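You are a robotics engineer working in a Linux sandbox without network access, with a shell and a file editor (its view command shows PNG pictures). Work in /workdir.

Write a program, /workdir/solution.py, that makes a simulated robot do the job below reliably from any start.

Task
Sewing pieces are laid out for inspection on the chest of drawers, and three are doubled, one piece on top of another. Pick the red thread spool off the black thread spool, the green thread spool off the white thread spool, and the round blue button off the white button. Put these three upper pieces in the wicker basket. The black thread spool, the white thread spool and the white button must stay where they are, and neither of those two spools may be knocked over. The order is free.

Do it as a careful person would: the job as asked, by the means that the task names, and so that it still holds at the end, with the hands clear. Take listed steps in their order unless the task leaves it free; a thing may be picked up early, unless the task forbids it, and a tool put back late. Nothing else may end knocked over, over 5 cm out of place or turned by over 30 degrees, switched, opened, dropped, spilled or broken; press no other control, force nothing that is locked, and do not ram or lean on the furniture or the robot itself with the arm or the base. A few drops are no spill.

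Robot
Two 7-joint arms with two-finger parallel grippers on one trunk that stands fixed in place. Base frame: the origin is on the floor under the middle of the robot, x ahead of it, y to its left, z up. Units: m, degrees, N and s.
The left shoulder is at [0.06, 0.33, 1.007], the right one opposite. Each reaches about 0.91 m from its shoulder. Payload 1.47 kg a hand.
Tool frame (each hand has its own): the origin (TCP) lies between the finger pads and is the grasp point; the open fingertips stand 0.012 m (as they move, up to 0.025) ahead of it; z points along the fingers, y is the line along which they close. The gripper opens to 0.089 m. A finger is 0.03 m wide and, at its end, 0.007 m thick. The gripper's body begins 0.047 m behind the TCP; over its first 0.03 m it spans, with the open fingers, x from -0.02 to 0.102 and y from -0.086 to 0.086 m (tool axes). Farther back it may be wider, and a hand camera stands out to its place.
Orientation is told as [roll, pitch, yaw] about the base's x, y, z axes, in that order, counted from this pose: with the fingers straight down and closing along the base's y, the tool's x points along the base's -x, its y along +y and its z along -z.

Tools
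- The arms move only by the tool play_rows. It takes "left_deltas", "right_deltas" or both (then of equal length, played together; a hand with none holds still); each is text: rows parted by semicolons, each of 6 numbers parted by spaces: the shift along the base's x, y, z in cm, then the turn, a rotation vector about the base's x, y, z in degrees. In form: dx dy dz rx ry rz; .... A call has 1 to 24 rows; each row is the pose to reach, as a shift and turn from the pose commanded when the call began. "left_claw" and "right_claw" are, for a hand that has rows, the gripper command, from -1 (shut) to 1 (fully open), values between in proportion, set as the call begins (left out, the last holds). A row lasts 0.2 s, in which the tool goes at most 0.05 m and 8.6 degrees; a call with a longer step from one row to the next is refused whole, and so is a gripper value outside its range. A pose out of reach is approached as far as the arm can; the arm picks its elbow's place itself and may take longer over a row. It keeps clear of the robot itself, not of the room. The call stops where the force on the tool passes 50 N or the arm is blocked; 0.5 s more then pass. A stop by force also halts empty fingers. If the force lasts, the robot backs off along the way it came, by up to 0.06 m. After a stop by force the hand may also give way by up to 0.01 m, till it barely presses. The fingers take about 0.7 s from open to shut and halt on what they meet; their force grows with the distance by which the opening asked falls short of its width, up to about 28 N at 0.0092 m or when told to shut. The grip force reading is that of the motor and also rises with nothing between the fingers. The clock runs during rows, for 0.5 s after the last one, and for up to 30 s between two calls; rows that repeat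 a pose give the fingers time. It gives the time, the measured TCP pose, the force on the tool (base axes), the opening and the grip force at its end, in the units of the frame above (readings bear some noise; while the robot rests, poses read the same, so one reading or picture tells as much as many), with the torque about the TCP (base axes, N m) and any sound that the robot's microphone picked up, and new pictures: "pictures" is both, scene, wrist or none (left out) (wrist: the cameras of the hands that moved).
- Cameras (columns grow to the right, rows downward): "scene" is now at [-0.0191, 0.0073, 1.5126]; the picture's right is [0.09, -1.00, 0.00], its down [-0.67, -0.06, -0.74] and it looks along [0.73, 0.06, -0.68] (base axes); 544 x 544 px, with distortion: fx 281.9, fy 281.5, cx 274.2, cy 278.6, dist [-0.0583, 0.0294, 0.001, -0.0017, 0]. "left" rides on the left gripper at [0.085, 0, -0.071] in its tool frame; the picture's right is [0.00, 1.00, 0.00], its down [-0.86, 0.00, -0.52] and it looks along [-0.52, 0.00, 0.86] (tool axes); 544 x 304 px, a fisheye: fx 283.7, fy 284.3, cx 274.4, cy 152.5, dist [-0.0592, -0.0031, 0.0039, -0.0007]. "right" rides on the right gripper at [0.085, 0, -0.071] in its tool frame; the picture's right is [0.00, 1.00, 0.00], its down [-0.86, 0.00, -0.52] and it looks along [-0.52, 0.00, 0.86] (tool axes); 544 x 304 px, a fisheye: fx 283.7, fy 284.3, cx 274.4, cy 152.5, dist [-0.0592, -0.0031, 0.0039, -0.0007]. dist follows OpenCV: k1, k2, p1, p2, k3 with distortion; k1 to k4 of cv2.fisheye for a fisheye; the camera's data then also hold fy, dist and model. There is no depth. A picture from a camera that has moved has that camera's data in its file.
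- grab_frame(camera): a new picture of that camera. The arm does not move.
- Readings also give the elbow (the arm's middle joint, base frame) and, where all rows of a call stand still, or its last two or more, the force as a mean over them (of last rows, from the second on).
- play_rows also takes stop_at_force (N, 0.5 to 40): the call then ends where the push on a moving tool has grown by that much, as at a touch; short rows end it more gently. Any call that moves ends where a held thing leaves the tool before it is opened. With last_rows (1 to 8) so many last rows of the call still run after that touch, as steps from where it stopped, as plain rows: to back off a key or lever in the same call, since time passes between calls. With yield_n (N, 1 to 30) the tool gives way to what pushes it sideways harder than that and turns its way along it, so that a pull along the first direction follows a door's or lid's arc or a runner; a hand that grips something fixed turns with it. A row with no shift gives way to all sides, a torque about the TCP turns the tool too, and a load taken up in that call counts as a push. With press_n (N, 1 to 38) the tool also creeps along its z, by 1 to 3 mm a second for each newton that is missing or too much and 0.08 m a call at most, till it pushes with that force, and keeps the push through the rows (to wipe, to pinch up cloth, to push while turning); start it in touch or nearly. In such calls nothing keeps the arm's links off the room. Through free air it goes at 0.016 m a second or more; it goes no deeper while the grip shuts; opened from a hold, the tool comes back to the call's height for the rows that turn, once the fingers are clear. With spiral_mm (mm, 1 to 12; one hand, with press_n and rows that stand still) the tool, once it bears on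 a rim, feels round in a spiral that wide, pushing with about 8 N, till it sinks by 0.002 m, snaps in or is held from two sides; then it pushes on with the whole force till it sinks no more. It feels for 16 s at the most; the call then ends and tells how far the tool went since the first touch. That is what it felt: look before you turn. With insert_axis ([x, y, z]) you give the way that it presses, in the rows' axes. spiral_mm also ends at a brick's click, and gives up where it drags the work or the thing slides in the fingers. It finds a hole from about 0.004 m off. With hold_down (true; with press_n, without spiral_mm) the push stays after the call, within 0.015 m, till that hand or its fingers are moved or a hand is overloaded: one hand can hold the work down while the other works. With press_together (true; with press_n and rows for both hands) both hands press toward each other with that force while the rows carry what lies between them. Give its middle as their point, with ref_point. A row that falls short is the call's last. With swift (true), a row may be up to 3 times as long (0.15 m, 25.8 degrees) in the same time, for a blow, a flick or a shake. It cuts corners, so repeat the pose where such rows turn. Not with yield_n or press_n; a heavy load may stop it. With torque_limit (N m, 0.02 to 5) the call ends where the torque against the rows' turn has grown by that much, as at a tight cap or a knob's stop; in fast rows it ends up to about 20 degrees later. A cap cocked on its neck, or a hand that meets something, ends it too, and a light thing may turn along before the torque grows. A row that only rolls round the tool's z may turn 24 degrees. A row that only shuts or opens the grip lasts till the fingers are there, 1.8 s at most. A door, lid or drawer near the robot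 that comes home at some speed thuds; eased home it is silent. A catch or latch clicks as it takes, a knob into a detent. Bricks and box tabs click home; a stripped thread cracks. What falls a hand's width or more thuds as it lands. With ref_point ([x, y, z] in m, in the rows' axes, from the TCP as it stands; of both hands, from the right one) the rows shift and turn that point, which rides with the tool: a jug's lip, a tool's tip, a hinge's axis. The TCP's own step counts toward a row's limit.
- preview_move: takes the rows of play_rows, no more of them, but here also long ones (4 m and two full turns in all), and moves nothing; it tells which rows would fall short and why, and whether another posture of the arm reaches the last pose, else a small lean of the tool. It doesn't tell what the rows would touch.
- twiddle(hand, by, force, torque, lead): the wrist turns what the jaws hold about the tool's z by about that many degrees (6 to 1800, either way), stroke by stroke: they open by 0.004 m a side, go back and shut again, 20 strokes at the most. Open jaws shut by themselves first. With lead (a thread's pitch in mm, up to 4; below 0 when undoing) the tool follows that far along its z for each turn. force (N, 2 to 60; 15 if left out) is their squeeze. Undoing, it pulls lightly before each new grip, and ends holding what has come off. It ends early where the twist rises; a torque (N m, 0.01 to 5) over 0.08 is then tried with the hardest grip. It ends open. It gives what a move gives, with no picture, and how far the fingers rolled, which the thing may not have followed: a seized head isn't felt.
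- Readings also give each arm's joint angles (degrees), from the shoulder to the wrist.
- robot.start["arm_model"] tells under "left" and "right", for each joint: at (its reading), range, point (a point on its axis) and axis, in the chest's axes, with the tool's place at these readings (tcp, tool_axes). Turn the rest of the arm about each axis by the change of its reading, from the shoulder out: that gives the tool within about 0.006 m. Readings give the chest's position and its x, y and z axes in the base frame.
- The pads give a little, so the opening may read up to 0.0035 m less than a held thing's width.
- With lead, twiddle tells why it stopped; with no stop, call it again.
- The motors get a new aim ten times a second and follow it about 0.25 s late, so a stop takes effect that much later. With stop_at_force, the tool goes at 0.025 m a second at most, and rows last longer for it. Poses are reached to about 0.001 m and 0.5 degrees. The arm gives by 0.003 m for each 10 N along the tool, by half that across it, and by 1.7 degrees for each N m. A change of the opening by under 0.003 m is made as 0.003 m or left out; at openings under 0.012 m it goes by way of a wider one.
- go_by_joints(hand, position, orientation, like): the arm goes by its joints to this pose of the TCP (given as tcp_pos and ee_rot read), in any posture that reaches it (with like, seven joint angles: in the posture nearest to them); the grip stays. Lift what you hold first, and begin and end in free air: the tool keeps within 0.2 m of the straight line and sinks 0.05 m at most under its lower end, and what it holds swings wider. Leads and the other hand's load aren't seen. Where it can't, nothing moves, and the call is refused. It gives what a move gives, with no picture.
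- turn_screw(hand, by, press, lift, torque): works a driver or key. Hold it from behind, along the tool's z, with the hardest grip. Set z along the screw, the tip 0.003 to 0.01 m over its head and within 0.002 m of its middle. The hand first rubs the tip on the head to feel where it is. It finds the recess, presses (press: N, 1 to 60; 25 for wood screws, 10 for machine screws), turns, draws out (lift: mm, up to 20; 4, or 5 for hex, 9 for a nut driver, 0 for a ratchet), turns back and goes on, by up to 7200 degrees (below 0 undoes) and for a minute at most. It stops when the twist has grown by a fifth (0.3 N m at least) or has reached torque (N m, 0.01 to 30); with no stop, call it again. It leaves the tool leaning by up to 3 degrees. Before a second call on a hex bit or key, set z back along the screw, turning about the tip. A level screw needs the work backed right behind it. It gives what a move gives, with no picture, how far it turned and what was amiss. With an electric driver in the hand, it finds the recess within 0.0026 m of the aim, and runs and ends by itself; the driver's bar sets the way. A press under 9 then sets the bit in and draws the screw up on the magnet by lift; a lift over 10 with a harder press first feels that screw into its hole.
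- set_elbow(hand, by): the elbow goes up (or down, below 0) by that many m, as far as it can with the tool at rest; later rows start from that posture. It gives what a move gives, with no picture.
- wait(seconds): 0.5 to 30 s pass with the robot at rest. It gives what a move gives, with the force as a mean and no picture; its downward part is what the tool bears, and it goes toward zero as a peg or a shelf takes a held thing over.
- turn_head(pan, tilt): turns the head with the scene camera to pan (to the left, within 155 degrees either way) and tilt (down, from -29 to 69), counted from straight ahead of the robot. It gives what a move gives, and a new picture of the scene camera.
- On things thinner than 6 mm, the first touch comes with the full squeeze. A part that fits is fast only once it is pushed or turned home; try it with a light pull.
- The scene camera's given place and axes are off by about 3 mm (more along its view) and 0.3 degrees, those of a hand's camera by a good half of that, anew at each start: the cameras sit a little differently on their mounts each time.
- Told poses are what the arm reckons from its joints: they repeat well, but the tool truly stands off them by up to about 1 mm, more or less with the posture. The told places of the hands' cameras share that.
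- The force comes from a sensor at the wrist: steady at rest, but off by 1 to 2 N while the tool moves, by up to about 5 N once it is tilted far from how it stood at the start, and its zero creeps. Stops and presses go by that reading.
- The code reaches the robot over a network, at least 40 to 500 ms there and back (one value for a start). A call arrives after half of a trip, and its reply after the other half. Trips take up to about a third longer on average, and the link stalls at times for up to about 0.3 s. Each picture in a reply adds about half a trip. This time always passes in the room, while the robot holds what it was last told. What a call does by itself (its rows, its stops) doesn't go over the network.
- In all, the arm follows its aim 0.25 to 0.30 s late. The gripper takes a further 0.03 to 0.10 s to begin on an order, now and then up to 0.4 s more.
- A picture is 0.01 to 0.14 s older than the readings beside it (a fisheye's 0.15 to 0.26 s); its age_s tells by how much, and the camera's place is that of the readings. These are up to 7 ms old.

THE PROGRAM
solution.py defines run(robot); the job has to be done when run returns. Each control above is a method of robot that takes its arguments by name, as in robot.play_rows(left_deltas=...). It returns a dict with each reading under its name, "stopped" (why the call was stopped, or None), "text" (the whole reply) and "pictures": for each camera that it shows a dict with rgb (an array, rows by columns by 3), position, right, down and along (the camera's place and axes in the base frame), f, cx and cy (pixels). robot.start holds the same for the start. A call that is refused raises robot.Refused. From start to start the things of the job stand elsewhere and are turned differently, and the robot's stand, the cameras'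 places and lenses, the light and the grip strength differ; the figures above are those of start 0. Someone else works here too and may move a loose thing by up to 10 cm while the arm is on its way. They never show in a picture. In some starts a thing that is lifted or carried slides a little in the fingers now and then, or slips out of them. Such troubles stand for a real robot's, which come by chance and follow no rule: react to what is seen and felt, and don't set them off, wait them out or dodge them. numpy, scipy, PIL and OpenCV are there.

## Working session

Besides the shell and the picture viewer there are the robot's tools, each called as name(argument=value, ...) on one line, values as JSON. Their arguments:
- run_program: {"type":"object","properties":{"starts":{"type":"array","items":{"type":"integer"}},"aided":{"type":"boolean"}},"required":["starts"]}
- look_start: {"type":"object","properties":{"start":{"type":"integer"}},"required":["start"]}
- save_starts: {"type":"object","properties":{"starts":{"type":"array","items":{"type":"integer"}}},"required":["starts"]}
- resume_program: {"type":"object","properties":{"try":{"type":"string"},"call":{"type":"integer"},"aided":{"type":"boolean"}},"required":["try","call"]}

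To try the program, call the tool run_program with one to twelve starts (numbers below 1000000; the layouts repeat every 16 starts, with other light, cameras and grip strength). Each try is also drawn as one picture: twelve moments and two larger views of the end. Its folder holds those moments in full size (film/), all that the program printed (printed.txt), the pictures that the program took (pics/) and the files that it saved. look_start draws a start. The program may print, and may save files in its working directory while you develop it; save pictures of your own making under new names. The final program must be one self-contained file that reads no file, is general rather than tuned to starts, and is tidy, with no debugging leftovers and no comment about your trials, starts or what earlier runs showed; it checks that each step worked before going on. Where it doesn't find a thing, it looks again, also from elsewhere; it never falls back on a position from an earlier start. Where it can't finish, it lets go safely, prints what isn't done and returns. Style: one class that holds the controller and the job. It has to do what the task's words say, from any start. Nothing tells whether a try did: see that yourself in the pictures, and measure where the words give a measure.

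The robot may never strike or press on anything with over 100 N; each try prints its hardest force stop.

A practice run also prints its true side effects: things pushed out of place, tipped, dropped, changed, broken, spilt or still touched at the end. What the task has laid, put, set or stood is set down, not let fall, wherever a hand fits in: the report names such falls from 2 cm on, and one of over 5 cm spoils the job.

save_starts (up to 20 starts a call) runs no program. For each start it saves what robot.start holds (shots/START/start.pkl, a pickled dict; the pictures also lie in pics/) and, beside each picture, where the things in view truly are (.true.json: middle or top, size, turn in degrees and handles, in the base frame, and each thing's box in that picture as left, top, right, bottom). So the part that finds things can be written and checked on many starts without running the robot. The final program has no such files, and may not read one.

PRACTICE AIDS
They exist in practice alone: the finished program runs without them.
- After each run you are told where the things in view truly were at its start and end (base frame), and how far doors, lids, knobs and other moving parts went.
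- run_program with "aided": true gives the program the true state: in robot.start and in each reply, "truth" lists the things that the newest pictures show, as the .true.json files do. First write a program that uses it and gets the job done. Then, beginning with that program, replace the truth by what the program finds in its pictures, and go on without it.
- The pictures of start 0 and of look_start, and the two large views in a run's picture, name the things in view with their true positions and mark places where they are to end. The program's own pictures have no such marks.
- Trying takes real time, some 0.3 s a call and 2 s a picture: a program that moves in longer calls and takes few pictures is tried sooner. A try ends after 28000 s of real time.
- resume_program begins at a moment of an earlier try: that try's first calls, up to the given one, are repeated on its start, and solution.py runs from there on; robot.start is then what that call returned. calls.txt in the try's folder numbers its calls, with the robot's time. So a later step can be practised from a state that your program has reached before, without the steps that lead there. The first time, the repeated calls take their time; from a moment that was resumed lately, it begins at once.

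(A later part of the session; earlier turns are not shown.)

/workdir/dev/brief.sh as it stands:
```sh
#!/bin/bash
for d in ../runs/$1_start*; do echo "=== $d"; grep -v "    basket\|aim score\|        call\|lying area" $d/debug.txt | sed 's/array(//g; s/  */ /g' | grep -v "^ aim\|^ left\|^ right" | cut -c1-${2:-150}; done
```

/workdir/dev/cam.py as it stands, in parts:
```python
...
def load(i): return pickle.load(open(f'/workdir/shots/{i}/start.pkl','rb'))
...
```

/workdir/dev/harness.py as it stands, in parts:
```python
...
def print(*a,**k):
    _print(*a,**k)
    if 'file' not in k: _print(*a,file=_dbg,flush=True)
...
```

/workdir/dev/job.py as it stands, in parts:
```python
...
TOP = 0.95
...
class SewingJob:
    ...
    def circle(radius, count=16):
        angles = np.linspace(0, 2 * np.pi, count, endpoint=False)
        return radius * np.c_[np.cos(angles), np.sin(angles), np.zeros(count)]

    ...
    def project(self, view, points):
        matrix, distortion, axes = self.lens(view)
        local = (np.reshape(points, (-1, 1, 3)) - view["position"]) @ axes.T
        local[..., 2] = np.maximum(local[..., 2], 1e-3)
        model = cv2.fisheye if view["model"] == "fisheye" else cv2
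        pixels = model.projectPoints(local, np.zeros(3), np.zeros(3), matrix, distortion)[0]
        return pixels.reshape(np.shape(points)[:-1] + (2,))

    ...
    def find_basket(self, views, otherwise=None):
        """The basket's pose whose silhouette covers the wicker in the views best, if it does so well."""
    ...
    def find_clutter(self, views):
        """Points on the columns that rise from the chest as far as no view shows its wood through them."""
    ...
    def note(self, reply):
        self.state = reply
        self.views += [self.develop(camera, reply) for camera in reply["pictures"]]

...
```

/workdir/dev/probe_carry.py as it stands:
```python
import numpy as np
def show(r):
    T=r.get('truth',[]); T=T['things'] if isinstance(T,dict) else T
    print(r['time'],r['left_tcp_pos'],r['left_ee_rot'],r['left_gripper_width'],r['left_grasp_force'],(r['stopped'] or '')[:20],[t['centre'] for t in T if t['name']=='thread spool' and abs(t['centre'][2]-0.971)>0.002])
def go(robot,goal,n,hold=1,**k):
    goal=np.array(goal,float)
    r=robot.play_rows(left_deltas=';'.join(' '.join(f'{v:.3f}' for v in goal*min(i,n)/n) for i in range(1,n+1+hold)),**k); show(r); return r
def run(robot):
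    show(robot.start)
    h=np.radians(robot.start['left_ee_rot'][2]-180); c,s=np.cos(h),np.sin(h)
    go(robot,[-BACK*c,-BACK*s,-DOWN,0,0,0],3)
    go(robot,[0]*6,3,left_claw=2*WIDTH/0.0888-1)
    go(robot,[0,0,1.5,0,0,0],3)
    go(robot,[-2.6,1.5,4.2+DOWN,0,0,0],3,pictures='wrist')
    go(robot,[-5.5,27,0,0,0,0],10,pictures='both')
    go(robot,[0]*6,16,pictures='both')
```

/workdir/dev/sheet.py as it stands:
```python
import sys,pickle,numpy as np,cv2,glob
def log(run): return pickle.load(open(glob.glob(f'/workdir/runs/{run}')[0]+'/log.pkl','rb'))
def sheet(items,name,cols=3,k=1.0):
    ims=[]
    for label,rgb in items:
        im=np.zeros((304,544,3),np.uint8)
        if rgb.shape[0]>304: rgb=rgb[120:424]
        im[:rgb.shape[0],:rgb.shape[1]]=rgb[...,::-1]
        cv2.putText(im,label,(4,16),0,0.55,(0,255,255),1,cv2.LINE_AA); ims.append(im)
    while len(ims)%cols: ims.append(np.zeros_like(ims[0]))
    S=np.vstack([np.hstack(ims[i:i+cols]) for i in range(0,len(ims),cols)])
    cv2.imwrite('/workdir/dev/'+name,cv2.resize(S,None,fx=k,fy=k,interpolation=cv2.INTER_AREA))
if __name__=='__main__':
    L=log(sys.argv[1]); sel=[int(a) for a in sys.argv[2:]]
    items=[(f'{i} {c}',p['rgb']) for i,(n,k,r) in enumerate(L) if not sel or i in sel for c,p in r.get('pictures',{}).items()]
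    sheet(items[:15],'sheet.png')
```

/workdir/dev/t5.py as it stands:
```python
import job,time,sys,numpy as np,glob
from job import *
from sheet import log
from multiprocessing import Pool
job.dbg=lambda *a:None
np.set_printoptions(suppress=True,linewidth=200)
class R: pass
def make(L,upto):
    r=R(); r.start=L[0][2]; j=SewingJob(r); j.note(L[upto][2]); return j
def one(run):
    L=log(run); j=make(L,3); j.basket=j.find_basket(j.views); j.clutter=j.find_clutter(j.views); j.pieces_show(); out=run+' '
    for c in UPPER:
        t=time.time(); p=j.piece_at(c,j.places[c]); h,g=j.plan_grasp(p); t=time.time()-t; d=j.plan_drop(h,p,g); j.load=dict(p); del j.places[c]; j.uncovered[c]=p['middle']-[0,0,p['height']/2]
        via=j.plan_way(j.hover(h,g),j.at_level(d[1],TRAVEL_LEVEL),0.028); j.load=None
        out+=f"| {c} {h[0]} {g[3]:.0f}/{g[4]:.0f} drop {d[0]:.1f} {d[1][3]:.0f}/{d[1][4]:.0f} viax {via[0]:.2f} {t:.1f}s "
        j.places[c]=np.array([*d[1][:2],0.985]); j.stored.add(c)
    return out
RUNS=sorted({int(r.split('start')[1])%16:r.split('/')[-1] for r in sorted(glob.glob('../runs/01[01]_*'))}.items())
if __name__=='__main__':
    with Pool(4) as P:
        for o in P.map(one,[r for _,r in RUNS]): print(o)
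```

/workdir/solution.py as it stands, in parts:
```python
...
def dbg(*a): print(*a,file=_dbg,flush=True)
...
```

```bash
cd /workdir/dev; for s in 102 108 110; do echo == $s; grep -v "    basket\|aim score\|        call\|^    left\|^    right\|    aim" ../runs/032_start$s/debug.txt | sed 's/array(//g; s/  */ /g' | cut -c1-170; done; cat > slips.py <<'E'
import sys,glob,pickle,numpy as np
for d in sorted(glob.glob('/workdir/runs/'+sys.argv[1]+'_start*')):
    try: L=pickle.load(open(d+'/log.pkl','rb'))
    except Exception as e: continue
    for i,(n,k,r) in enumerate(L):
        if r.get('stopped') and 'left the tool' in r['stopped']:
            h='left' if 'left hand' in r['stopped'] else 'right'
            p=L[i-1][2]
            g=i-1
            while L[g][2].get(h+'_grasp_force',0)>10: g-=1
            rows=k[h+'_deltas'].split(';')
            print(d[14:],i,r['stopped'][11:18],'of',len(rows),'w',p[h+'_gripper_width'],p[h+'_grasp_force'],'t since grip',round(r['time']-L[g+1][2]['time'],1),'grip at',L[g+1][2][h+'_tcp_pos'],'stop at',r[h+'_tcp_pos'],r.get('heard'))
E
python3 slips.py '0[0-3]*'
```

```text
== 102
survey 9.7 [ 0.687 0.204 159.593] {'red': [ 0.6831, -0.0793, 1.0077]), 'blue': [ 0.5639, -0.0988, 0.9545]), 'green': [ 0.682 , -0.1795, 1.0076])} []
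pick blue left [ 0.563 -0.098 0.979 -50.395 2. ] True None
touch -0.0005
gripped 0.0216 [-0.1, 0.1, 0.2] [ 0.0001 0.0007 0.0003 0.3895 -0.3 ]
 STOP call 11 stopped in row 5 (left hand): the held thing left the tool; the commanded pose is now the measured one thud
Setback: stopped in row 5 (left hand): the held thing left the tool; the commanded pose is now the measured one
survey 34.6 [ 0.687 0.204 159.09 ] {'red': [ 0.6831, -0.0789, 1.0075]), 'blue': [ 0.5455, -0.1391, 0.9504]), 'green': [ 0.6819, -0.1793, 1.0074])} []
pick blue left [ 0.545 -0.139 0.975 -34.009 2. ] False None
 on edge area 0
Setback: the blue button is no longer there
survey 53.0 [ 0.686 0.204 158.619] {'red': [ 0.6829, -0.0792, 1.008 ]), 'blue': [ 0.6269, -0.1442, 0.9514]), 'green': [ 0.6815, -0.1795, 1.0081])} []
pick red left [ 0.683 -0.079 1.031 -33.297 35. ] True None
gripped 0.0273 [0.4, 1.4, 1.6] [0.0007 0.0005 0. 0.3394 0.4001]
drop [ 0.732 0.186 1.008 -12.047 20. ] [ 0.686 0.204 158.619]
set down -0.0004
survey 87.1 [ 0.687 0.204 158.581] {'red': [0.7131, 0.1917, 0.986 ]), 'blue': [ 0.6266, -0.1438, 0.9515]), 'green': [ 0.682 , -0.1792, 1.0076])} ['red']
pick green left [ 0.682 -0.179 1.031 -39.301 40. ] True None
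gripped 0.0273 [0.6, 1.3, 1.4] [ 0.0004 0.0001 -0.0003 -0.4285 0.2003]
 via [ 0.628 -0.066 1.088 -35.904 33.75 ]
 STOP call 39 stopped in row 7 (left hand): the held thing left the tool; the commanded pose is now the measured one thud
Setback: stopped in row 7 (left hand): the held thing left the tool; the commanded pose is now the measured one
survey 111.2 [ 0.687 0.205 159.591] {'red': [0.7133, 0.1913, 0.986 ]), 'blue': [ 0.6268, -0.1444, 0.9515]), 'green': [0.7073, 0.0238, 0.9665])} ['red']
 lying area 751
 lying [0.7054 0.024 0.964 ] 160.4
pick green left [ 0.685 0.026 0.979 -5.359 55. ] False 160.44469050509124
 lying area 699
 lying [0.7063 0.0249 0.964 ] 160.8
 lying area 739
 lying [0.7058 0.024 0.964 ] 161.2
gripped 0.0276 [-0.4, 1.3, 2.3] [ 0.0007 0.0002 -0.0002 -0.1545 -0.3999]
 STOP call 50 stopped in row 5 (left hand): the held thing left the tool; the commanded pose is now the measured one None
Setback: stopped in row 5 (left hand): the held thing left the tool; the commanded pose is now the measured one
survey 141.4 [ 0.686 0.204 158.648] {'red': [0.7122, 0.192 , 0.986 ]), 'blue': [ 0.627 , -0.144 , 0.9509]), 'green': [0.613 , 0.0308, 0.9655])} ['red']
pick blue left [ 0.631 -0.145 0.978 -9.891 16. ] False None
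touch -0.0005
gripped 0.0216 [0.2, 0.5, 2.1] [-0.0002 -0.0001 0.0002 -0.0091 -0.1 ]
 via [ 0.566 0.042 1.088 4.703 18.05 ]
drop [ 0.651 0.222 0.996 19.35 10. ] [ 0.686 0.204 158.648]
set down 0.0
survey 182.7 [ 0.687 0.203 159.726] {'red': [0.7154, 0.1947, 0.986 ]), 'blue': [0.6455, 0.2197, 0.968 ]), 'green': [0.6121, 0.0314, 0.9662])} ['red', 'blue']
 lying area 760
 lying [0.6122 0.0301 0.964 ] 160.1
pick green left [ 0.608 0.032 0.98 -28.499 15. ] False 160.1410838380546
 lying area 778
 lying [0.6089 0.0311 0.964 ] 161.6
 lying area 737
 lying [0.6071 0.0317 0.964 ] 156.7
gripped 0.0276 [0.4, 0.7, 0.7] [-0.0005 0.0004 0.0001 -0.0899 -0.1 ]
drop [ 0.649 0.191 1.001 -63.86 30. ] [ 0.687 0.203 159.726]
set down -0.0013
survey 224.2 [ 0.686 0.203 159.864] {'red': [0.713, 0.192, 0.986]), 'blue': [0.6442, 0.2203, 0.968 ]), 'green': [0.6667, 0.1695, 0.986 ])} ['red', 'blue', 'green']
Done: all three upper pieces are in the basket.
== 108
survey 11.0 [0.656 0.148 5.249] {'blue': [ 0.5137, -0.1515, 0.9581]), 'green': [ 0.6311, -0.2318, 1.0109]), 'red': [ 0.6326, -0.132 , 1.0105])} []
pick blue left [ 0.513 -0.151 0.979 -56.706 2. ] True None
touch 0.0001
gripped 0.0216 [0.3, 0.2, 0.0] [ 0.0002 -0.0002 0.0002 -0.0829 0.2001]
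drop [ 0.63 0.149 0.995 -67.904 10. ] [0.656 0.148 5.249]
set down -0.0
survey 58.5 [0.657 0.148 5.251] {'blue': [0.6307, 0.1468, 0.968 ]), 'green': [ 0.6313, -0.2319, 1.0107]), 'red': [ 0.6325, -0.1321, 1.0107])} ['blue']
pick red left [ 0.633 -0.132 1.031 -38.909 35. ] True None
gripped 0.0274 [0.6, 1.0, 0.1] [-0.0003 0. -0.0002 -0.0062 0.2003]
 STOP call 26 stopped in row 5 (left hand): the held thing left the tool; the commanded pose is now the measured one None
Setback: stopped in row 5 (left hand): the held thing left the tool; the commanded pose is now the measured one
survey 84.8 [0.656 0.148 5.635] {'blue': [0.6344, 0.1456, 0.968 ]), 'green': [ 0.6313, -0.2319, 1.011 ]), 'red': [0.5208, 0.0385, 0.9731])} ['blue']
 lying area 695
 lying [0.5234 0.0378 0.964 ] 146.9
pick red right [ 0.519 0.03 0.98 58.439 30. ] False 146.9072278843236
 lying area 632
 lying [0.5195 0.0396 0.964 ] 135.4
 lying area 670
 lying [0.5192 0.0396 0.964 ] 146.2
gripped 0.0432 [-1.5, 0.3, -0.8] [-0. 0.0002 0. -0.2262 0.1001]
drop [ 0.647 0.169 0.997 55.58 35. ] [0.656 0.148 5.635]
set down -0.0
survey 134.2 [0.655 0.148 6.059] {'blue': [0.6301, 0.1485, 0.968 ]), 'green': [ 0.6311, -0.2319, 1.0109]), 'red': [0.6561, 0.1869, 0.986 ])} ['blue', 'red']
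pick green left [ 0.631 -0.232 1.031 -44.535 35. ] True None
gripped 0.0274 [0.5, 0.8, 0.4] [ 0.0002 -0.0005 0.0003 -0.036 -0.2994]
 via [ 0.576 -0.119 1.088 -33.607 30.075]
drop [ 0.706 0.152 1.008 -0.499 15. ] [0.655 0.148 6.059]
set down 0.0003
survey 176.1 [0.656 0.147 5.258] {'blue': [0.6344, 0.1452, 0.968 ]), 'green': [0.6903, 0.1496, 0.986 ]), 'red': [0.656 , 0.1865, 0.986 ])} ['blue', 'red', 'green']
Done: all three upper pieces are in the basket.
== 110
survey 10.1 [ 0.756 0.12 -5.781] {'green': [ 0.6329, -0.2288, 1.0116]), 'blue': [ 0.5151, -0.1491, 0.9594]), 'red': [ 0.6343, -0.1289, 1.0107])} []
pick blue left [ 0.515 -0.148 0.979 -56.478 2. ] True None
touch 0.0012
gripped 0.0216 [0.0, 0.2, 0.9] [-0.0006 0.0003 0. 0.3838 -0.4 ]
 STOP call 12 stopped in row 7 (left hand): the held thing left the tool; the commanded pose is now the measured one thud
Setback: stopped in row 7 (left hand): the held thing left the tool; the commanded pose is now the measured one
survey 41.1 [ 0.756 0.121 -4.526] {'green': [ 0.6333, -0.2289, 1.0116]), 'blue': [ 0.6215, -0.0601, 0.9555]), 'red': [ 0.6342, -0.1287, 1.0113])} []
pick blue left [ 0.626 -0.063 0.977 -34.798 8. ] False None
touch 0.0012
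gripped 0.0219 [-0.2, -0.2, 0.1] [-0.0001 0.0005 0.0002 -0.3292 -0.2999]
drop [ 0.698 0.125 0.998 -2.838 15. ] [ 0.756 0.121 -4.526]
set down 0.0002
survey 81.0 [ 0.756 0.12 -5.917] {'green': [ 0.6329, -0.2289, 1.0119]), 'blue': [0.6957, 0.1235, 0.968 ]), 'red': [ 0.6345, -0.1293, 1.0113])} ['blue']
pick red left [ 0.635 -0.129 1.031 -38.645 35. ] True None
gripped 0.0273 [-1.0, -0.3, -0.7] [-0.0001 -0. 0.0003 -0.4698 0.1003]
drop [ 0.735 0.122 1.008 -2.179 20. ] [ 0.756 0.12 -5.917]
set down -0.0001
survey 116.4 [ 0.755 0.12 -5.78 ] {'green': [ 0.6328, -0.2288, 1.0121]), 'blue': [0.6952, 0.124 , 0.968 ]), 'red': [0.7169, 0.128 , 0.986 ])} ['blue', 'red']
pick green left [ 0.633 -0.229 1.031 -44.296 35. ] True None
gripped 0.0273 [-1.1, -0.3, -0.6] [0.0001 0.0001 0.0001 0.0957 0.4 ]
 via [ 0.588 -0.128 1.088 -37.681 32.35 ]
drop [ 0.758 0.12 1.008 -16.796 25. ] [ 0.755 0.12 -5.78 ]
set down -0.0006
survey 154.5 [ 0.756 0.121 -5.463] {'green': [0.7519, 0.1273, 0.986 ]), 'blue': [0.6948, 0.1248, 0.968 ]), 'red': [0.7159, 0.1285, 0.986 ])} ['blue', 'red', 'green']
Done: all three upper pieces are in the basket.Traceback (most recent call last):
  File "/workdir/dev/slips.py", line 5, in <module>
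    for i,(n,k,r) in enumerate(L):
          ^^^^^^^
ValueError: not enough values to unpack (expected 3, got 2)
```

```bash
cd /workdir/dev; sed -i 's/^    for i,(n,k,r) in enumerate(L):/    if len(L[0])!=3: continue\n    for i,(n,k,r) in enumerate(L):/' slips.py; python3 slips.py '0[0-3]*' | cut -c1-190
```

```text
007_start1 13 row 10  of 13 w 0.022 23.4 t since grip 7.5 grip at [0.5676, -0.0511, 0.9799] stop at [0.7523, 0.1275, 1.089] thud
008_start2 10 row 3 ( of 4 w 0.0341 0.1 t since grip 0.0 grip at [0.5719, -0.0108, 0.9817] stop at [0.5719, -0.0108, 0.9817] None
010_start6 13 row 6 ( of 14 w 0.022 27.4 t since grip 6.9 grip at [0.5628, -0.0997, 0.9783] stop at [0.6274, 0.0395, 1.0882] None
010_start9 11 row 6 ( of 11 w 0.0215 28.2 t since grip 6.4 grip at [0.5675, -0.0724, 0.9782] stop at [0.614, 0.0805, 1.0876] thud
011_start19 12 row 18  of 18 w 0.0217 26.4 t since grip 12.6 grip at [0.531, -0.1487, 0.9791] stop at [0.663, 0.1321, 1.0077] None
011_start22 11 row 4 ( of 4 w 0.0216 27.5 t since grip 1.5 grip at [0.5643, -0.1008, 0.9799] stop at [0.564, -0.1005, 0.9924] None
011_start24 12 row 14  of 18 w 0.0216 23.9 t since grip 11.3 grip at [0.5704, -0.0222, 0.979] stop at [0.5866, 0.1714, 1.0238] None
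018_start32 59 row 4 ( of 12 w 0.0272 23.1 t since grip 6.4 grip at [0.6578, -0.2285, 1.0311] stop at [0.6275, -0.0059, 1.0878] None
018_start39 29 row 18  of 18 w 0.0221 27.6 t since grip 13.8 grip at [0.5185, 0.0883, 0.9778] stop at [0.6553, 0.2174, 1.0081] None
018_start39 50 row 6 ( of 11 w 0.0273 27.6 t since grip 6.8 grip at [0.6903, -0.0469, 1.0317] stop at [0.6324, 0.1291, 1.0885] thud
018_start40 44 row 6 ( of 12 w 0.0273 24.5 t since grip 5.9 grip at [0.6935, -0.1032, 1.0308] stop at [0.6034, 0.0505, 1.0873] thud
026_start2 103 row 5 ( of 9 w 0.0216 27.6 t since grip 5.8 grip at [0.5751, -0.0105, 0.9779] stop at [0.6115, 0.1078, 1.0882] thud
031_start53 12 row 12  of 13 w 0.022 23.7 t since grip 7.0 grip at [0.5712, -0.0457, 0.9786] stop at [0.6621, 0.1744, 1.0876] thud
031_start53 61 row 5 ( of 7 w 0.0441 23.8 t since grip 3.3 grip at [0.6099, -0.2178, 0.9796] stop at [0.5717, -0.1977, 1.0743] None
032_start102 11 row 5 ( of 6 w 0.0216 25.2 t since grip 3.2 grip at [0.5629, -0.098, 0.9786] stop at [0.5598, -0.0959, 1.0891] thud
032_start102 39 row 7 ( of 12 w 0.0273 24.6 t since grip 7.8 grip at [0.6839, -0.1796, 1.0307] stop at [0.6418, 0.1052, 1.0876] thud
032_start102 50 row 5 ( of 7 w 0.0276 25.0 t since grip 3.4 grip at [0.6857, 0.0259, 0.9784] stop at [0.6295, 0.0311, 1.0842] None
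032_start108 26 row 5 ( of 11 w 0.0274 27.7 t since grip 6.5 grip at [0.6342, -0.1316, 1.0308] stop at [0.6434, 0.0031, 1.0877] None
032_start110 12 row 7 ( of 14 w 0.0216 27.9 t since grip 6.8 grip at [0.5115, -0.1501, 0.98] stop at [0.6459, -0.0177, 1.0879] thud
```

```bash
cd /workdir; ls runs | tr '\n' ' '; echo; ls dev; for d in runs/019* runs/02[0-4]*; do echo "== $d"; head -c 700 $d/printed.txt; done 2>/dev/null | cut -c1-200 | head -70
```

```text
002_start0 003_start0 004_start0 005_start1 005_start2 007_start0 007_start1 007_start2 007_start4 008_start0 008_start1 008_start2 008_start3 008_start4 008_start5 009_start0 009_start1 009_start2 010_start10 010_start11 010_start12 010_start13 010_start14 010_start15 010_start2 010_start6 010_start7 010_start8 010_start9 011_start16 011_start17 011_start18 011_start19 011_start20 011_start21 011_start22 011_start23 011_start24 011_start25 011_start26 011_start27 012_start19 012_start24 012_start6 012_start9 013_start0 013_start11 013_start3 013_start4 014_start3 015_start0 015_start11 015_start3 016_start15 016_start18 016_start24 016_start25 016_start6 016_start9 017_start15 017_start18 017_start24 017_start25 017_start6 018_start32 018_start33 018_start34 018_start36 018_start39 018_start40 018_start42 018_start45 019_start39 020_start39 021_start39 022_start39 023_start39 024_start32 025_start32 025_start34 025_start39 025_start40 026_start0 026_start2 026_start7 027_start2 028_start48 028_start49 028_start51 028_start53 028_start54 028_start58 029_start53 030_start32 031_start48 031_start49 031_start51 031_start53 031_start54 031_start58 032_start100 032_start101 032_start102 032_start103 032_start104 032_start105 032_start106 032_start107 032_start108 032_start109 032_start110 032_start111 
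a.png
b.png
base.py
brief.sh
calls.py
cam.py
creep.py
creep2.py
endstate.py
force_drop.py
harness.py
inject.py
job.py
job_v1.py
job_v2.py
job_v3.py
job_v4.py
joints.py
kin.py
mkreplay.py
mkresume.py
moved.py
noise.py
probe_button.py
probe_carry.py
probe_hold.py
right0.png
right1.png
scene0.png
scene1.png
scene2.png
scene3.png
sheet.png
sheet.py
slips.py
summ.py
t1.py
t2.py
t3.py
t4.py
t5.py
t6.py
t6_blue.pkl
t6_green.pkl
t7.py
t8.py
t9.py
truth.py
== runs/019_start39
145.5 [0.6903, -0.0469, 1.0316] [0.2, 35.1, 149.3] 0.0273 None [[0.683, 0.22, 0.989], [0.691, -0.049, 1.015], [0.69, 0.05, 0.971], [0.69, -0.05, 0.971]]
149.1 [0.6351, 0.2257, 1.0346] [0.1, 35.0, 149.4] 0.016 stopped in row 10 (left hand): the held thing left the tool; the commanded pose is now the measured one [[0.662, 0.329, 0.985], [0.676, 0.165, 0
152.2 [0.6351, 0.2242, 1.0338] [0.2, 35.1, 149.3] 0.016 None [[0.662, 0.328, 0.986], [0.676, 0.165, 0.964], [0.69, 0.05, 0.971], [0.69, -0.05, 0.971]]
== runs/020_start39
149.5 [0.665, -0.032, 1.0879] [-0.3, 34.8, 149.0] 0.0273 None [[0.683, 0.22, 0.989], [0.665, -0.034, 1.071], [0.69, 0.05, 0.971], [0.69, -0.05, 0.971]]
151.9 [0.6323, 0.1236, 1.0873] [-0.3, 34.8, 148.9] 0.016 stopped in row 6 (left hand): the held thing left the tool; the commanded pose is now the measured one [[0.683, 0.22, 0.989], [0.563, 0.049, 0.
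155.0 [0.6323, 0.1236, 1.0873] [-0.3, 34.8, 149.0] 0.016 None [[0.683, 0.22, 0.989], [0.524, -0.041, 0.964], [0.69, 0.05, 0.971], [0.69, -0.05, 0.971]]
== runs/021_start39
143.2 [0.6902, -0.047, 1.0315] [0.2, 35.1, 149.1] 0.05 0.0  [[0.683, 0.22, 0.989], [0.69, -0.05, 1.014]]
145.0 [0.6859, -0.0442, 1.032] [0.2, 35.1, 149.1] 0.05 0.1  [[0.683, 0.22, 0.989], [0.69, -0.05, 1.014]]
147.3 [0.686, -0.0442, 1.0323] [0.2, 35.1, 149.3] 0.0273 28.1  [[0.683, 0.22, 0.989], [0.691, -0.049, 1.015]]
149.2 [0.6858, -0.0441, 1.0462] [0.2, 35.1, 149.3] 0.0273 27.4  [[0.683, 0.22, 0.989], [0.69, -0.049, 1.029]]
151.0 [0.6601, -0.0289, 1.0885] [0.3, 35.1, 149.3] 0.0273 28.0  [[0.683, 0.22, 0.989], [0.665, -0.034, 1.071]]
153.6 [0.6249, 0.1388, 1.0881] [0.3, 35.2, 149.2] 0.016 0.0 stopped in row 7 (le [[0.683, 0.22, 0.989], [0.563, 0.063, 0.964]]
158.6 [0.6252, 0.1389, 1.0877] [== runs/022_start39
143.2 [0.6902, -0.047, 1.0315] [0.2, 35.1, 149.1] 0.05 0.0  [[0.683, 0.22, 0.989], [0.69, -0.05, 1.014]]
145.0 [0.6821, -0.0417, 1.032] [0.2, 35.1, 149.1] 0.05 0.1  [[0.683, 0.22, 0.989], [0.69, -0.05, 1.014]]
147.3 [0.6819, -0.042, 1.032] [0.2, 35.1, 149.3] 0.0275 27.7  [[0.683, 0.22, 0.989], [0.69, -0.049, 1.015]]
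149.2 [0.6817, -0.0423, 1.0464] [0.2, 35.1, 149.3] 0.0275 27.4  [[0.683, 0.22, 0.989], [0.69, -0.05, 1.029]]
151.0 [0.6556, -0.0269, 1.0886] [0.2, 35.1, 149.3] 0.0275 27.2  [[0.683, 0.22, 0.989], [0.664, -0.034, 1.071]]
155.0 [0.6355, -0.1472, 1.088] [0.3, 35.1, 149.3] 0.0275 27.9  [[0.683, 0.22, 0.989], [0.644, -0.154, 1.071]]
159.9 [0.6355, -0.147, 1.0883] [0.3, 35.1, 149.3] 0.== runs/023_start39
143.2 [0.6902, -0.047, 1.0315] [0.2, 35.1, 149.1] 0.05 0.0  [[0.683, 0.22, 0.989], [0.69, -0.05, 1.014]]
145.0 [0.6821, -0.0417, 1.032] [0.2, 35.1, 149.1] 0.05 0.1  [[0.683, 0.22, 0.989], [0.69, -0.05, 1.014]]
147.3 [0.6819, -0.042, 1.032] [0.2, 35.1, 149.3] 0.0275 27.7  [[0.683, 0.22, 0.989], [0.69, -0.049, 1.015]]
149.2 [0.6817, -0.0423, 1.0464] [0.2, 35.1, 149.3] 0.0275 27.4  [[0.683, 0.22, 0.989], [0.69, -0.05, 1.029]]
151.0 [0.6556, -0.0269, 1.0886] [0.2, 35.1, 149.3] 0.0275 27.2  [[0.683, 0.22, 0.989], [0.664, -0.034, 1.071]]
154.6 [0.6008, 0.2432, 1.089] [0.3, 35.1, 149.4] 0.0273 27.9  [[0.683, 0.22, 0.989], [0.61, 0.236, 1.072]]
159.5 [0.6008, 0.243, 1.0889] [0.3, 35.1, 149.3] 0.0273== runs/024_start32
128.4 [0.6578, -0.2286, 1.0311] [0.2, 40.0, 136.9] 0.0503 0.0  [[0.636, 0.096, 0.989], [0.657, -0.23, 1.014]]
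129.8 [0.6504, -0.222, 1.0314] [0.2, 40.1, 137.0] 0.0503 0.2  [[0.636, 0.096, 0.989], [0.657, -0.23, 1.014]]
131.6 [0.6504, -0.2221, 1.0314] [0.2, 40.0, 136.9] 0.0272 22.1  [[0.636, 0.096, 0.989], [0.657, -0.23, 1.015]]
133.0 [0.6505, -0.2223, 1.0467] [0.2, 40.1, 136.9] 0.0272 22.9  [[0.636, 0.096, 0.989], [0.657, -0.231, 1.03]]
134.7 [0.6279, -0.201, 1.0878] [-0.3, 40.0, 136.2] 0.0272 22.5  [[0.636, 0.096, 0.989], [0.634, -0.209, 1.071]]
136.3 [0.6039, -0.1028, 1.0884] [0.0, 36.2, 151.4] 0.0272 23.3  [[0.636, 0.096, 0.989], [0.611, -0.108, 1.071]]
137.6 [0.622, 0.0089, 1.0871] [0.1,
```

```bash
cd /workdir/dev; cat > mkfinal.sh <<'E'
#!/bin/bash
grep -v '^ *dbg(' /workdir/dev/job.py > /workdir/solution.py
python3 -m py_compile /workdir/solution.py && rm -rf /workdir/__pycache__
grep -n 'dbg\|truth\|open(' /workdir/solution.py
python3 -m pyflakes /workdir/solution.py 2>&1 | head
awk 'length>125{print FILENAME": "FNR": "length}' /workdir/solution.py
wc -l /workdir/solution.py
E
chmod +x mkfinal.sh; ./mkfinal.sh; grep -n -B2 -A1 'dbg(' job.py | cut -c1-140 | head -130
```

```text
python3.13: No module named pyflakes
/workdir/solution.py: 402: 129
/workdir/solution.py: 647: 126
902 /workdir/solution.py
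95-        if not self.pieces_show():
96-            self.search(self.viewpoints_over(self.basket[:2]) + self.chest_viewpoints(), self.pieces_show)
97:        dbg("survey", self.state["time"], self.basket.round(3), {k: v.round(4) for k, v in self.places.items()}, list(self.stored))
98-
--
147-            self.make_room(piece)
148-            raise RuntimeError(f"no hand can bring the {UPPER[colour]} to the basket from where it lies")
149:        dbg("pick", piece["colour"], hand, grasp.round(3), piece["stacked"], piece["turn"])
150-        self.missed[colour].append(grasp[3])
--
182-            raise RuntimeError("the fingers did not reach the chest")
183-        error = self.pose(hand)[2] - expected
184:        dbg("touch", round(error, 4))
185-        if abs(error) > 0.002:
--
209-        width = self.width(piece, grasp)
210-        self.grip(hand, 0.0)
211:        dbg("gripped", self.state[hand + "_gripper_width"], self.state[hand + "_contact_force"], (self.pose(hand) - grasp).round(4))
212-        least = EMPTY if piece["colour"] == "blue" else width - 0.005
--
240-            if not self.basket_is_in_place(hand, over):
241-                continue
242:            dbg("drop", drop.round(3), self.basket.round(3))
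243-            if not self.touch_down(hand, self.shifted(drop, up=0.012), 3.0, step=0.005):
244-                self.touch_down(hand, self.shifted(drop, up=-0.012), 1.5)
245:            dbg("set down", round(self.pose(hand)[2] - drop[2], 4))
246-            self.check_load()
--
261-            return False
262-        if self.basket_shift(seen) > 0.014:
263:            dbg("basket moved", (seen - self.basket).round(3))
264-            self.basket = seen
--
378-            if grasp is not None:
379-                cost += self.plan_drop(hand, piece, grasp)[0] + (2 if hand == "right" else 0)
380:                dbg("   ", hand, round(cost, 2), grasp.round(3))
381-                if cost < best[0]:
--
684-            return True
685-        points = self.patch(piece, "bluish") if piece["colour"] == "blue" and not piece["stacked"] else []
686:        dbg("    on edge area", len(points))
687-        if not 50 < len(points) < 450:
688-            return False
689-        piece["middle"] = self.at_level(points.mean(axis=0), piece["middle"][2])
690:        dbg("    on edge", piece["middle"].round(4))
691-        return True
--
707-        if piece["colour"] == "blue":
708-            score *= np.mean([window(bluish, offset) for offset in self.circle(0.007)], axis=0) > 0.4
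709:        dbg("    aim score", round(float(score.max()), 2))
710-        if score.max() < 0.35:
711-            return False
712-        piece["middle"] = piece["middle"] + [*(np.array(np.unravel_index(score.argmax(), score.shape)) - shifts) * cell, 0]
713:        dbg("    aim", self.state["time"], piece["middle"].round(4))
714-        return True
--
725-        """Takes the middle and turn of a spool whose thread shows from above; tells whether it does."""
726-        points = self.patch(piece, piece["colour"])
727:        dbg("    lying area", len(points))
728-        if len(points) < 450:
--
730-        x, y = np.linalg.eigh(np.cov(points[:, :2].T))[1][:, 1]
731-        piece.update(middle=points.mean(axis=0), turn=np.degrees(np.arctan2(y, x)))
732:        dbg("    lying", piece["middle"].round(4), round(piece["turn"], 1))
733-        return True
--
801-        basket = min(fits, key=lambda fit: fit.fun).x
802-        wicker, other = covered(basket)
803:        dbg("    basket", basket.round(4), round(wicker, 4), round(other / (wicker + 1e-9), 3))
804-        return basket if wicker > 0.011 and other < 0.3 * wicker else otherwise
--
878-        via = self.plan_way(self.pose(hand), goal, opening)
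879-        if not np.allclose(via, goal):
880:            dbg("    via", via.round(3))
881-            self.move(hand, via, step=step, opening=opening_order)
```

```bash
cd /workdir/dev; grep -v '^ *dbg(' job.py | awk 'length>120{print FNR": "length": "$0}'
```

```text
253: 122:             self.move_hands({**PARK, hand: self.shifted(np.array([*over[:4], 50]), back=0.06, up=0.04)}, pictures="wrist")
366: 123:                     again = sum(abs((grasp[3] - heading + 90) % 180 - 90) < 15 for heading in self.missed[piece["colour"]])
393: 123:             for turn, tilt in itertools.product((-70, -50, -30, -15, 0, 15, 30, 50, 70), (10, 15, 20, 25, 30, 35, 42, 50)):
402: 129:                     options.append((spot_cost + self.strain(spare, turn) + lean ** 2, np.linspace(pose, over, 4), width + 0.014))
406: 121:         """Takes options as (cost, poses on the way, opening); gives the least cost with crowding, and its first pose."""
444: 125:         tops = [place + [0, 0, SPOOL_HEIGHT / 2] for colour, place in self.places.items() if colour not in (without, "blue")]
458: 125:         walls = [self.basket_outline(self.basket, share, inset) for share in np.linspace(0.1, 1, 10) for inset in (0, 0.012)]
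525: 122:         """Makes a view of a picture: log colour ratios, balanced by the chest's wood, and where the hands hide things."""
533: 125:             self.cast[camera] = (np.median(reds[wood]) - 0.59, np.median(blues[wood]) + 0.24) if wood.sum() > 200 else (0, 0)
542: 121:         return dict(view, logs=logs, red=red - self.cast[camera][0], blue=blue - self.cast[camera][1], hidden=hidden > 0)
647: 126:                 if direction[2] < -0.55 and area > best[0] and self.over_basket(self.at_height(origin, direction, RIM_LEVEL)):
674: 123:         """Measures an upright spool or the button, which may have come to stand on its edge; tells whether it is there."""
701: 123:         piece["middle"] = piece["middle"] + [*(np.array(np.unravel_index(score.argmax(), score.shape)) - shifts) * cell, 0]
748: 125:         shell = [self.basket_outline(basket, share, inset - margin)[::2] for share, inset in ((0, 0), (0.92, 0), (1, 0.005))]
887: 124:         """Takes the open hands beside the chest; an elbow that has wandered is brought back, away from the joints' ends."""
```

```bash
cd /workdir/dev; cat mkreplay.py | head -30; sed -n 1,40p t9.py
```

```text
import sys
from sheet import log
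run,a,b,back,down=sys.argv[1],int(sys.argv[2]),int(sys.argv[3]),float(sys.argv[4]),float(sys.argv[5])
L=log(run); calls=[{k:v for k,v in L[i][1].items() if not k.startswith('right')} for i in range(a,b+1)]
s=open('probe_carry.py').read().split('def run')[0]
s+=f'''
CALLS={calls!r}
def run(robot):
    show(robot.start)
    h=np.radians(robot.start['left_ee_rot'][2]-180); c,s=np.cos(h),np.sin(h)
    go(robot,[-{back}*c,-{back}*s,-{down},0,0,0],3)
    for k in CALLS:
        r=robot.play_rows(**k); show(r)
        if r['stopped']: break
    go(robot,[0]*6,16,pictures='both')
'''
open('/workdir/solution.py','w').write(s)
from t5 import *
def one(run):
    L=log(run); j=make(L,3); j.basket=j.find_basket(j.views); j.clutter=j.find_clutter(j.views); j.pieces_show(); out=run+' '
    B,P0,C=j.basket.copy(),dict(j.places),j.clutter; rng=np.random.default_rng(0)
    for order in (('red','green','blue'),):
      res={c:[] for c in order}
      for trial in range(5):
        j.places=dict(P0); j.stored=set(); j.uncovered={}
        for c in order:
            j.basket=B+rng.normal(0,[0.003,0.003,1.5])
            p=j.piece_at(c,j.places[c]); h,g=j.plan_grasp(p)
            if g is None: res[c].append('NONE'); continue
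            d=j.plan_drop(h,p,g); del j.places[c]; j.uncovered[c]=p['middle']-[0,0,p['height']/2]
            res[c].append(f"{h[0]}{d[0]:.0f}")
            spot=d[1][:2]+(((j.rims(p)-g[:3])@j.tool_axes(g))@j.tool_axes(d[1]).T).mean(0)[:2]
            j.places[c]=np.array([*(spot+rng.normal(0,0.006,2)),0.968 if c=='blue' else 0.986]); j.stored.add(c)
      out+=' || '+' '.join(f"{c[0]}:{','.join(v)}" for c,v in res.items())
    return out
if __name__=='__main__':
    with Pool(2) as P:
        for o in P.map(one,[r for _,r in RUNS]): print(o)
```

```bash
cd /workdir/dev; sed -n 1,25p t5.py; cat > t10.py <<'E'
import sys,numpy as np,cv2
from sheet import log,sheet
import job; job.dbg=lambda *a:None
from job import *
class R: pass
def make(L,i):
    r=R(); r.start=L[0][2]; j=SewingJob(r); j.note(L[i][2]); return j
items=[]
for run,i in [(a.split(':')[0],int(a.split(':')[1])) for a in sys.argv[1:]]:
    L=log(run); j=make(L,i); j.basket=j.find_basket(j.views); C=j.find_clutter(j.views)
    for v in j.views[1:]:
        im=v['rgb'].copy()
        for p,z in zip(j.project(v,C),C[:,2]):
            if z<TOP+0.03: cv2.circle(im,tuple(int(x) for x in p),1,(0,255,0) if z<TOP+.01 else (255,255,0),-1)
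        items.append((f'{run} {v["camera"]}',im))
sheet(items,'sheet.png',cols=2,k=1.4)
E
python3 t10.py 031_start53:64 032_start111:4
```

```text
import job,time,sys,numpy as np,glob
from job import *
from sheet import log
from multiprocessing import Pool
job.dbg=lambda *a:None
np.set_printoptions(suppress=True,linewidth=200)
class R: pass
def make(L,upto):
    r=R(); r.start=L[0][2]; j=SewingJob(r); j.note(L[upto][2]); return j
def one(run):
    L=log(run); j=make(L,3); j.basket=j.find_basket(j.views); j.clutter=j.find_clutter(j.views); j.pieces_show(); out=run+' '
    for c in UPPER:
        t=time.time(); p=j.piece_at(c,j.places[c]); h,g=j.plan_grasp(p); t=time.time()-t; d=j.plan_drop(h,p,g); j.load=dict(p); del j.places[c]; j.uncovered[c]=p['middle']-[0,0,p['height']/2]
        via=j.plan_way(j.hover(h,g),j.at_level(d[1],TRAVEL_LEVEL),0.028); j.load=None
        out+=f"| {c} {h[0]} {g[3]:.0f}/{g[4]:.0f} drop {d[0]:.1f} {d[1][3]:.0f}/{d[1][4]:.0f} viax {via[0]:.2f} {t:.1f}s "
        j.places[c]=np.array([*d[1][:2],0.985]); j.stored.add(c)
    return out
RUNS=sorted({int(r.split('start')[1])%16:r.split('/')[-1] for r in sorted(glob.glob('../runs/01[01]_*'))}.items())
if __name__=='__main__':
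    with Pool(4) as P:
        for o in P.map(one,[r for _,r in RUNS]): print(o)
```

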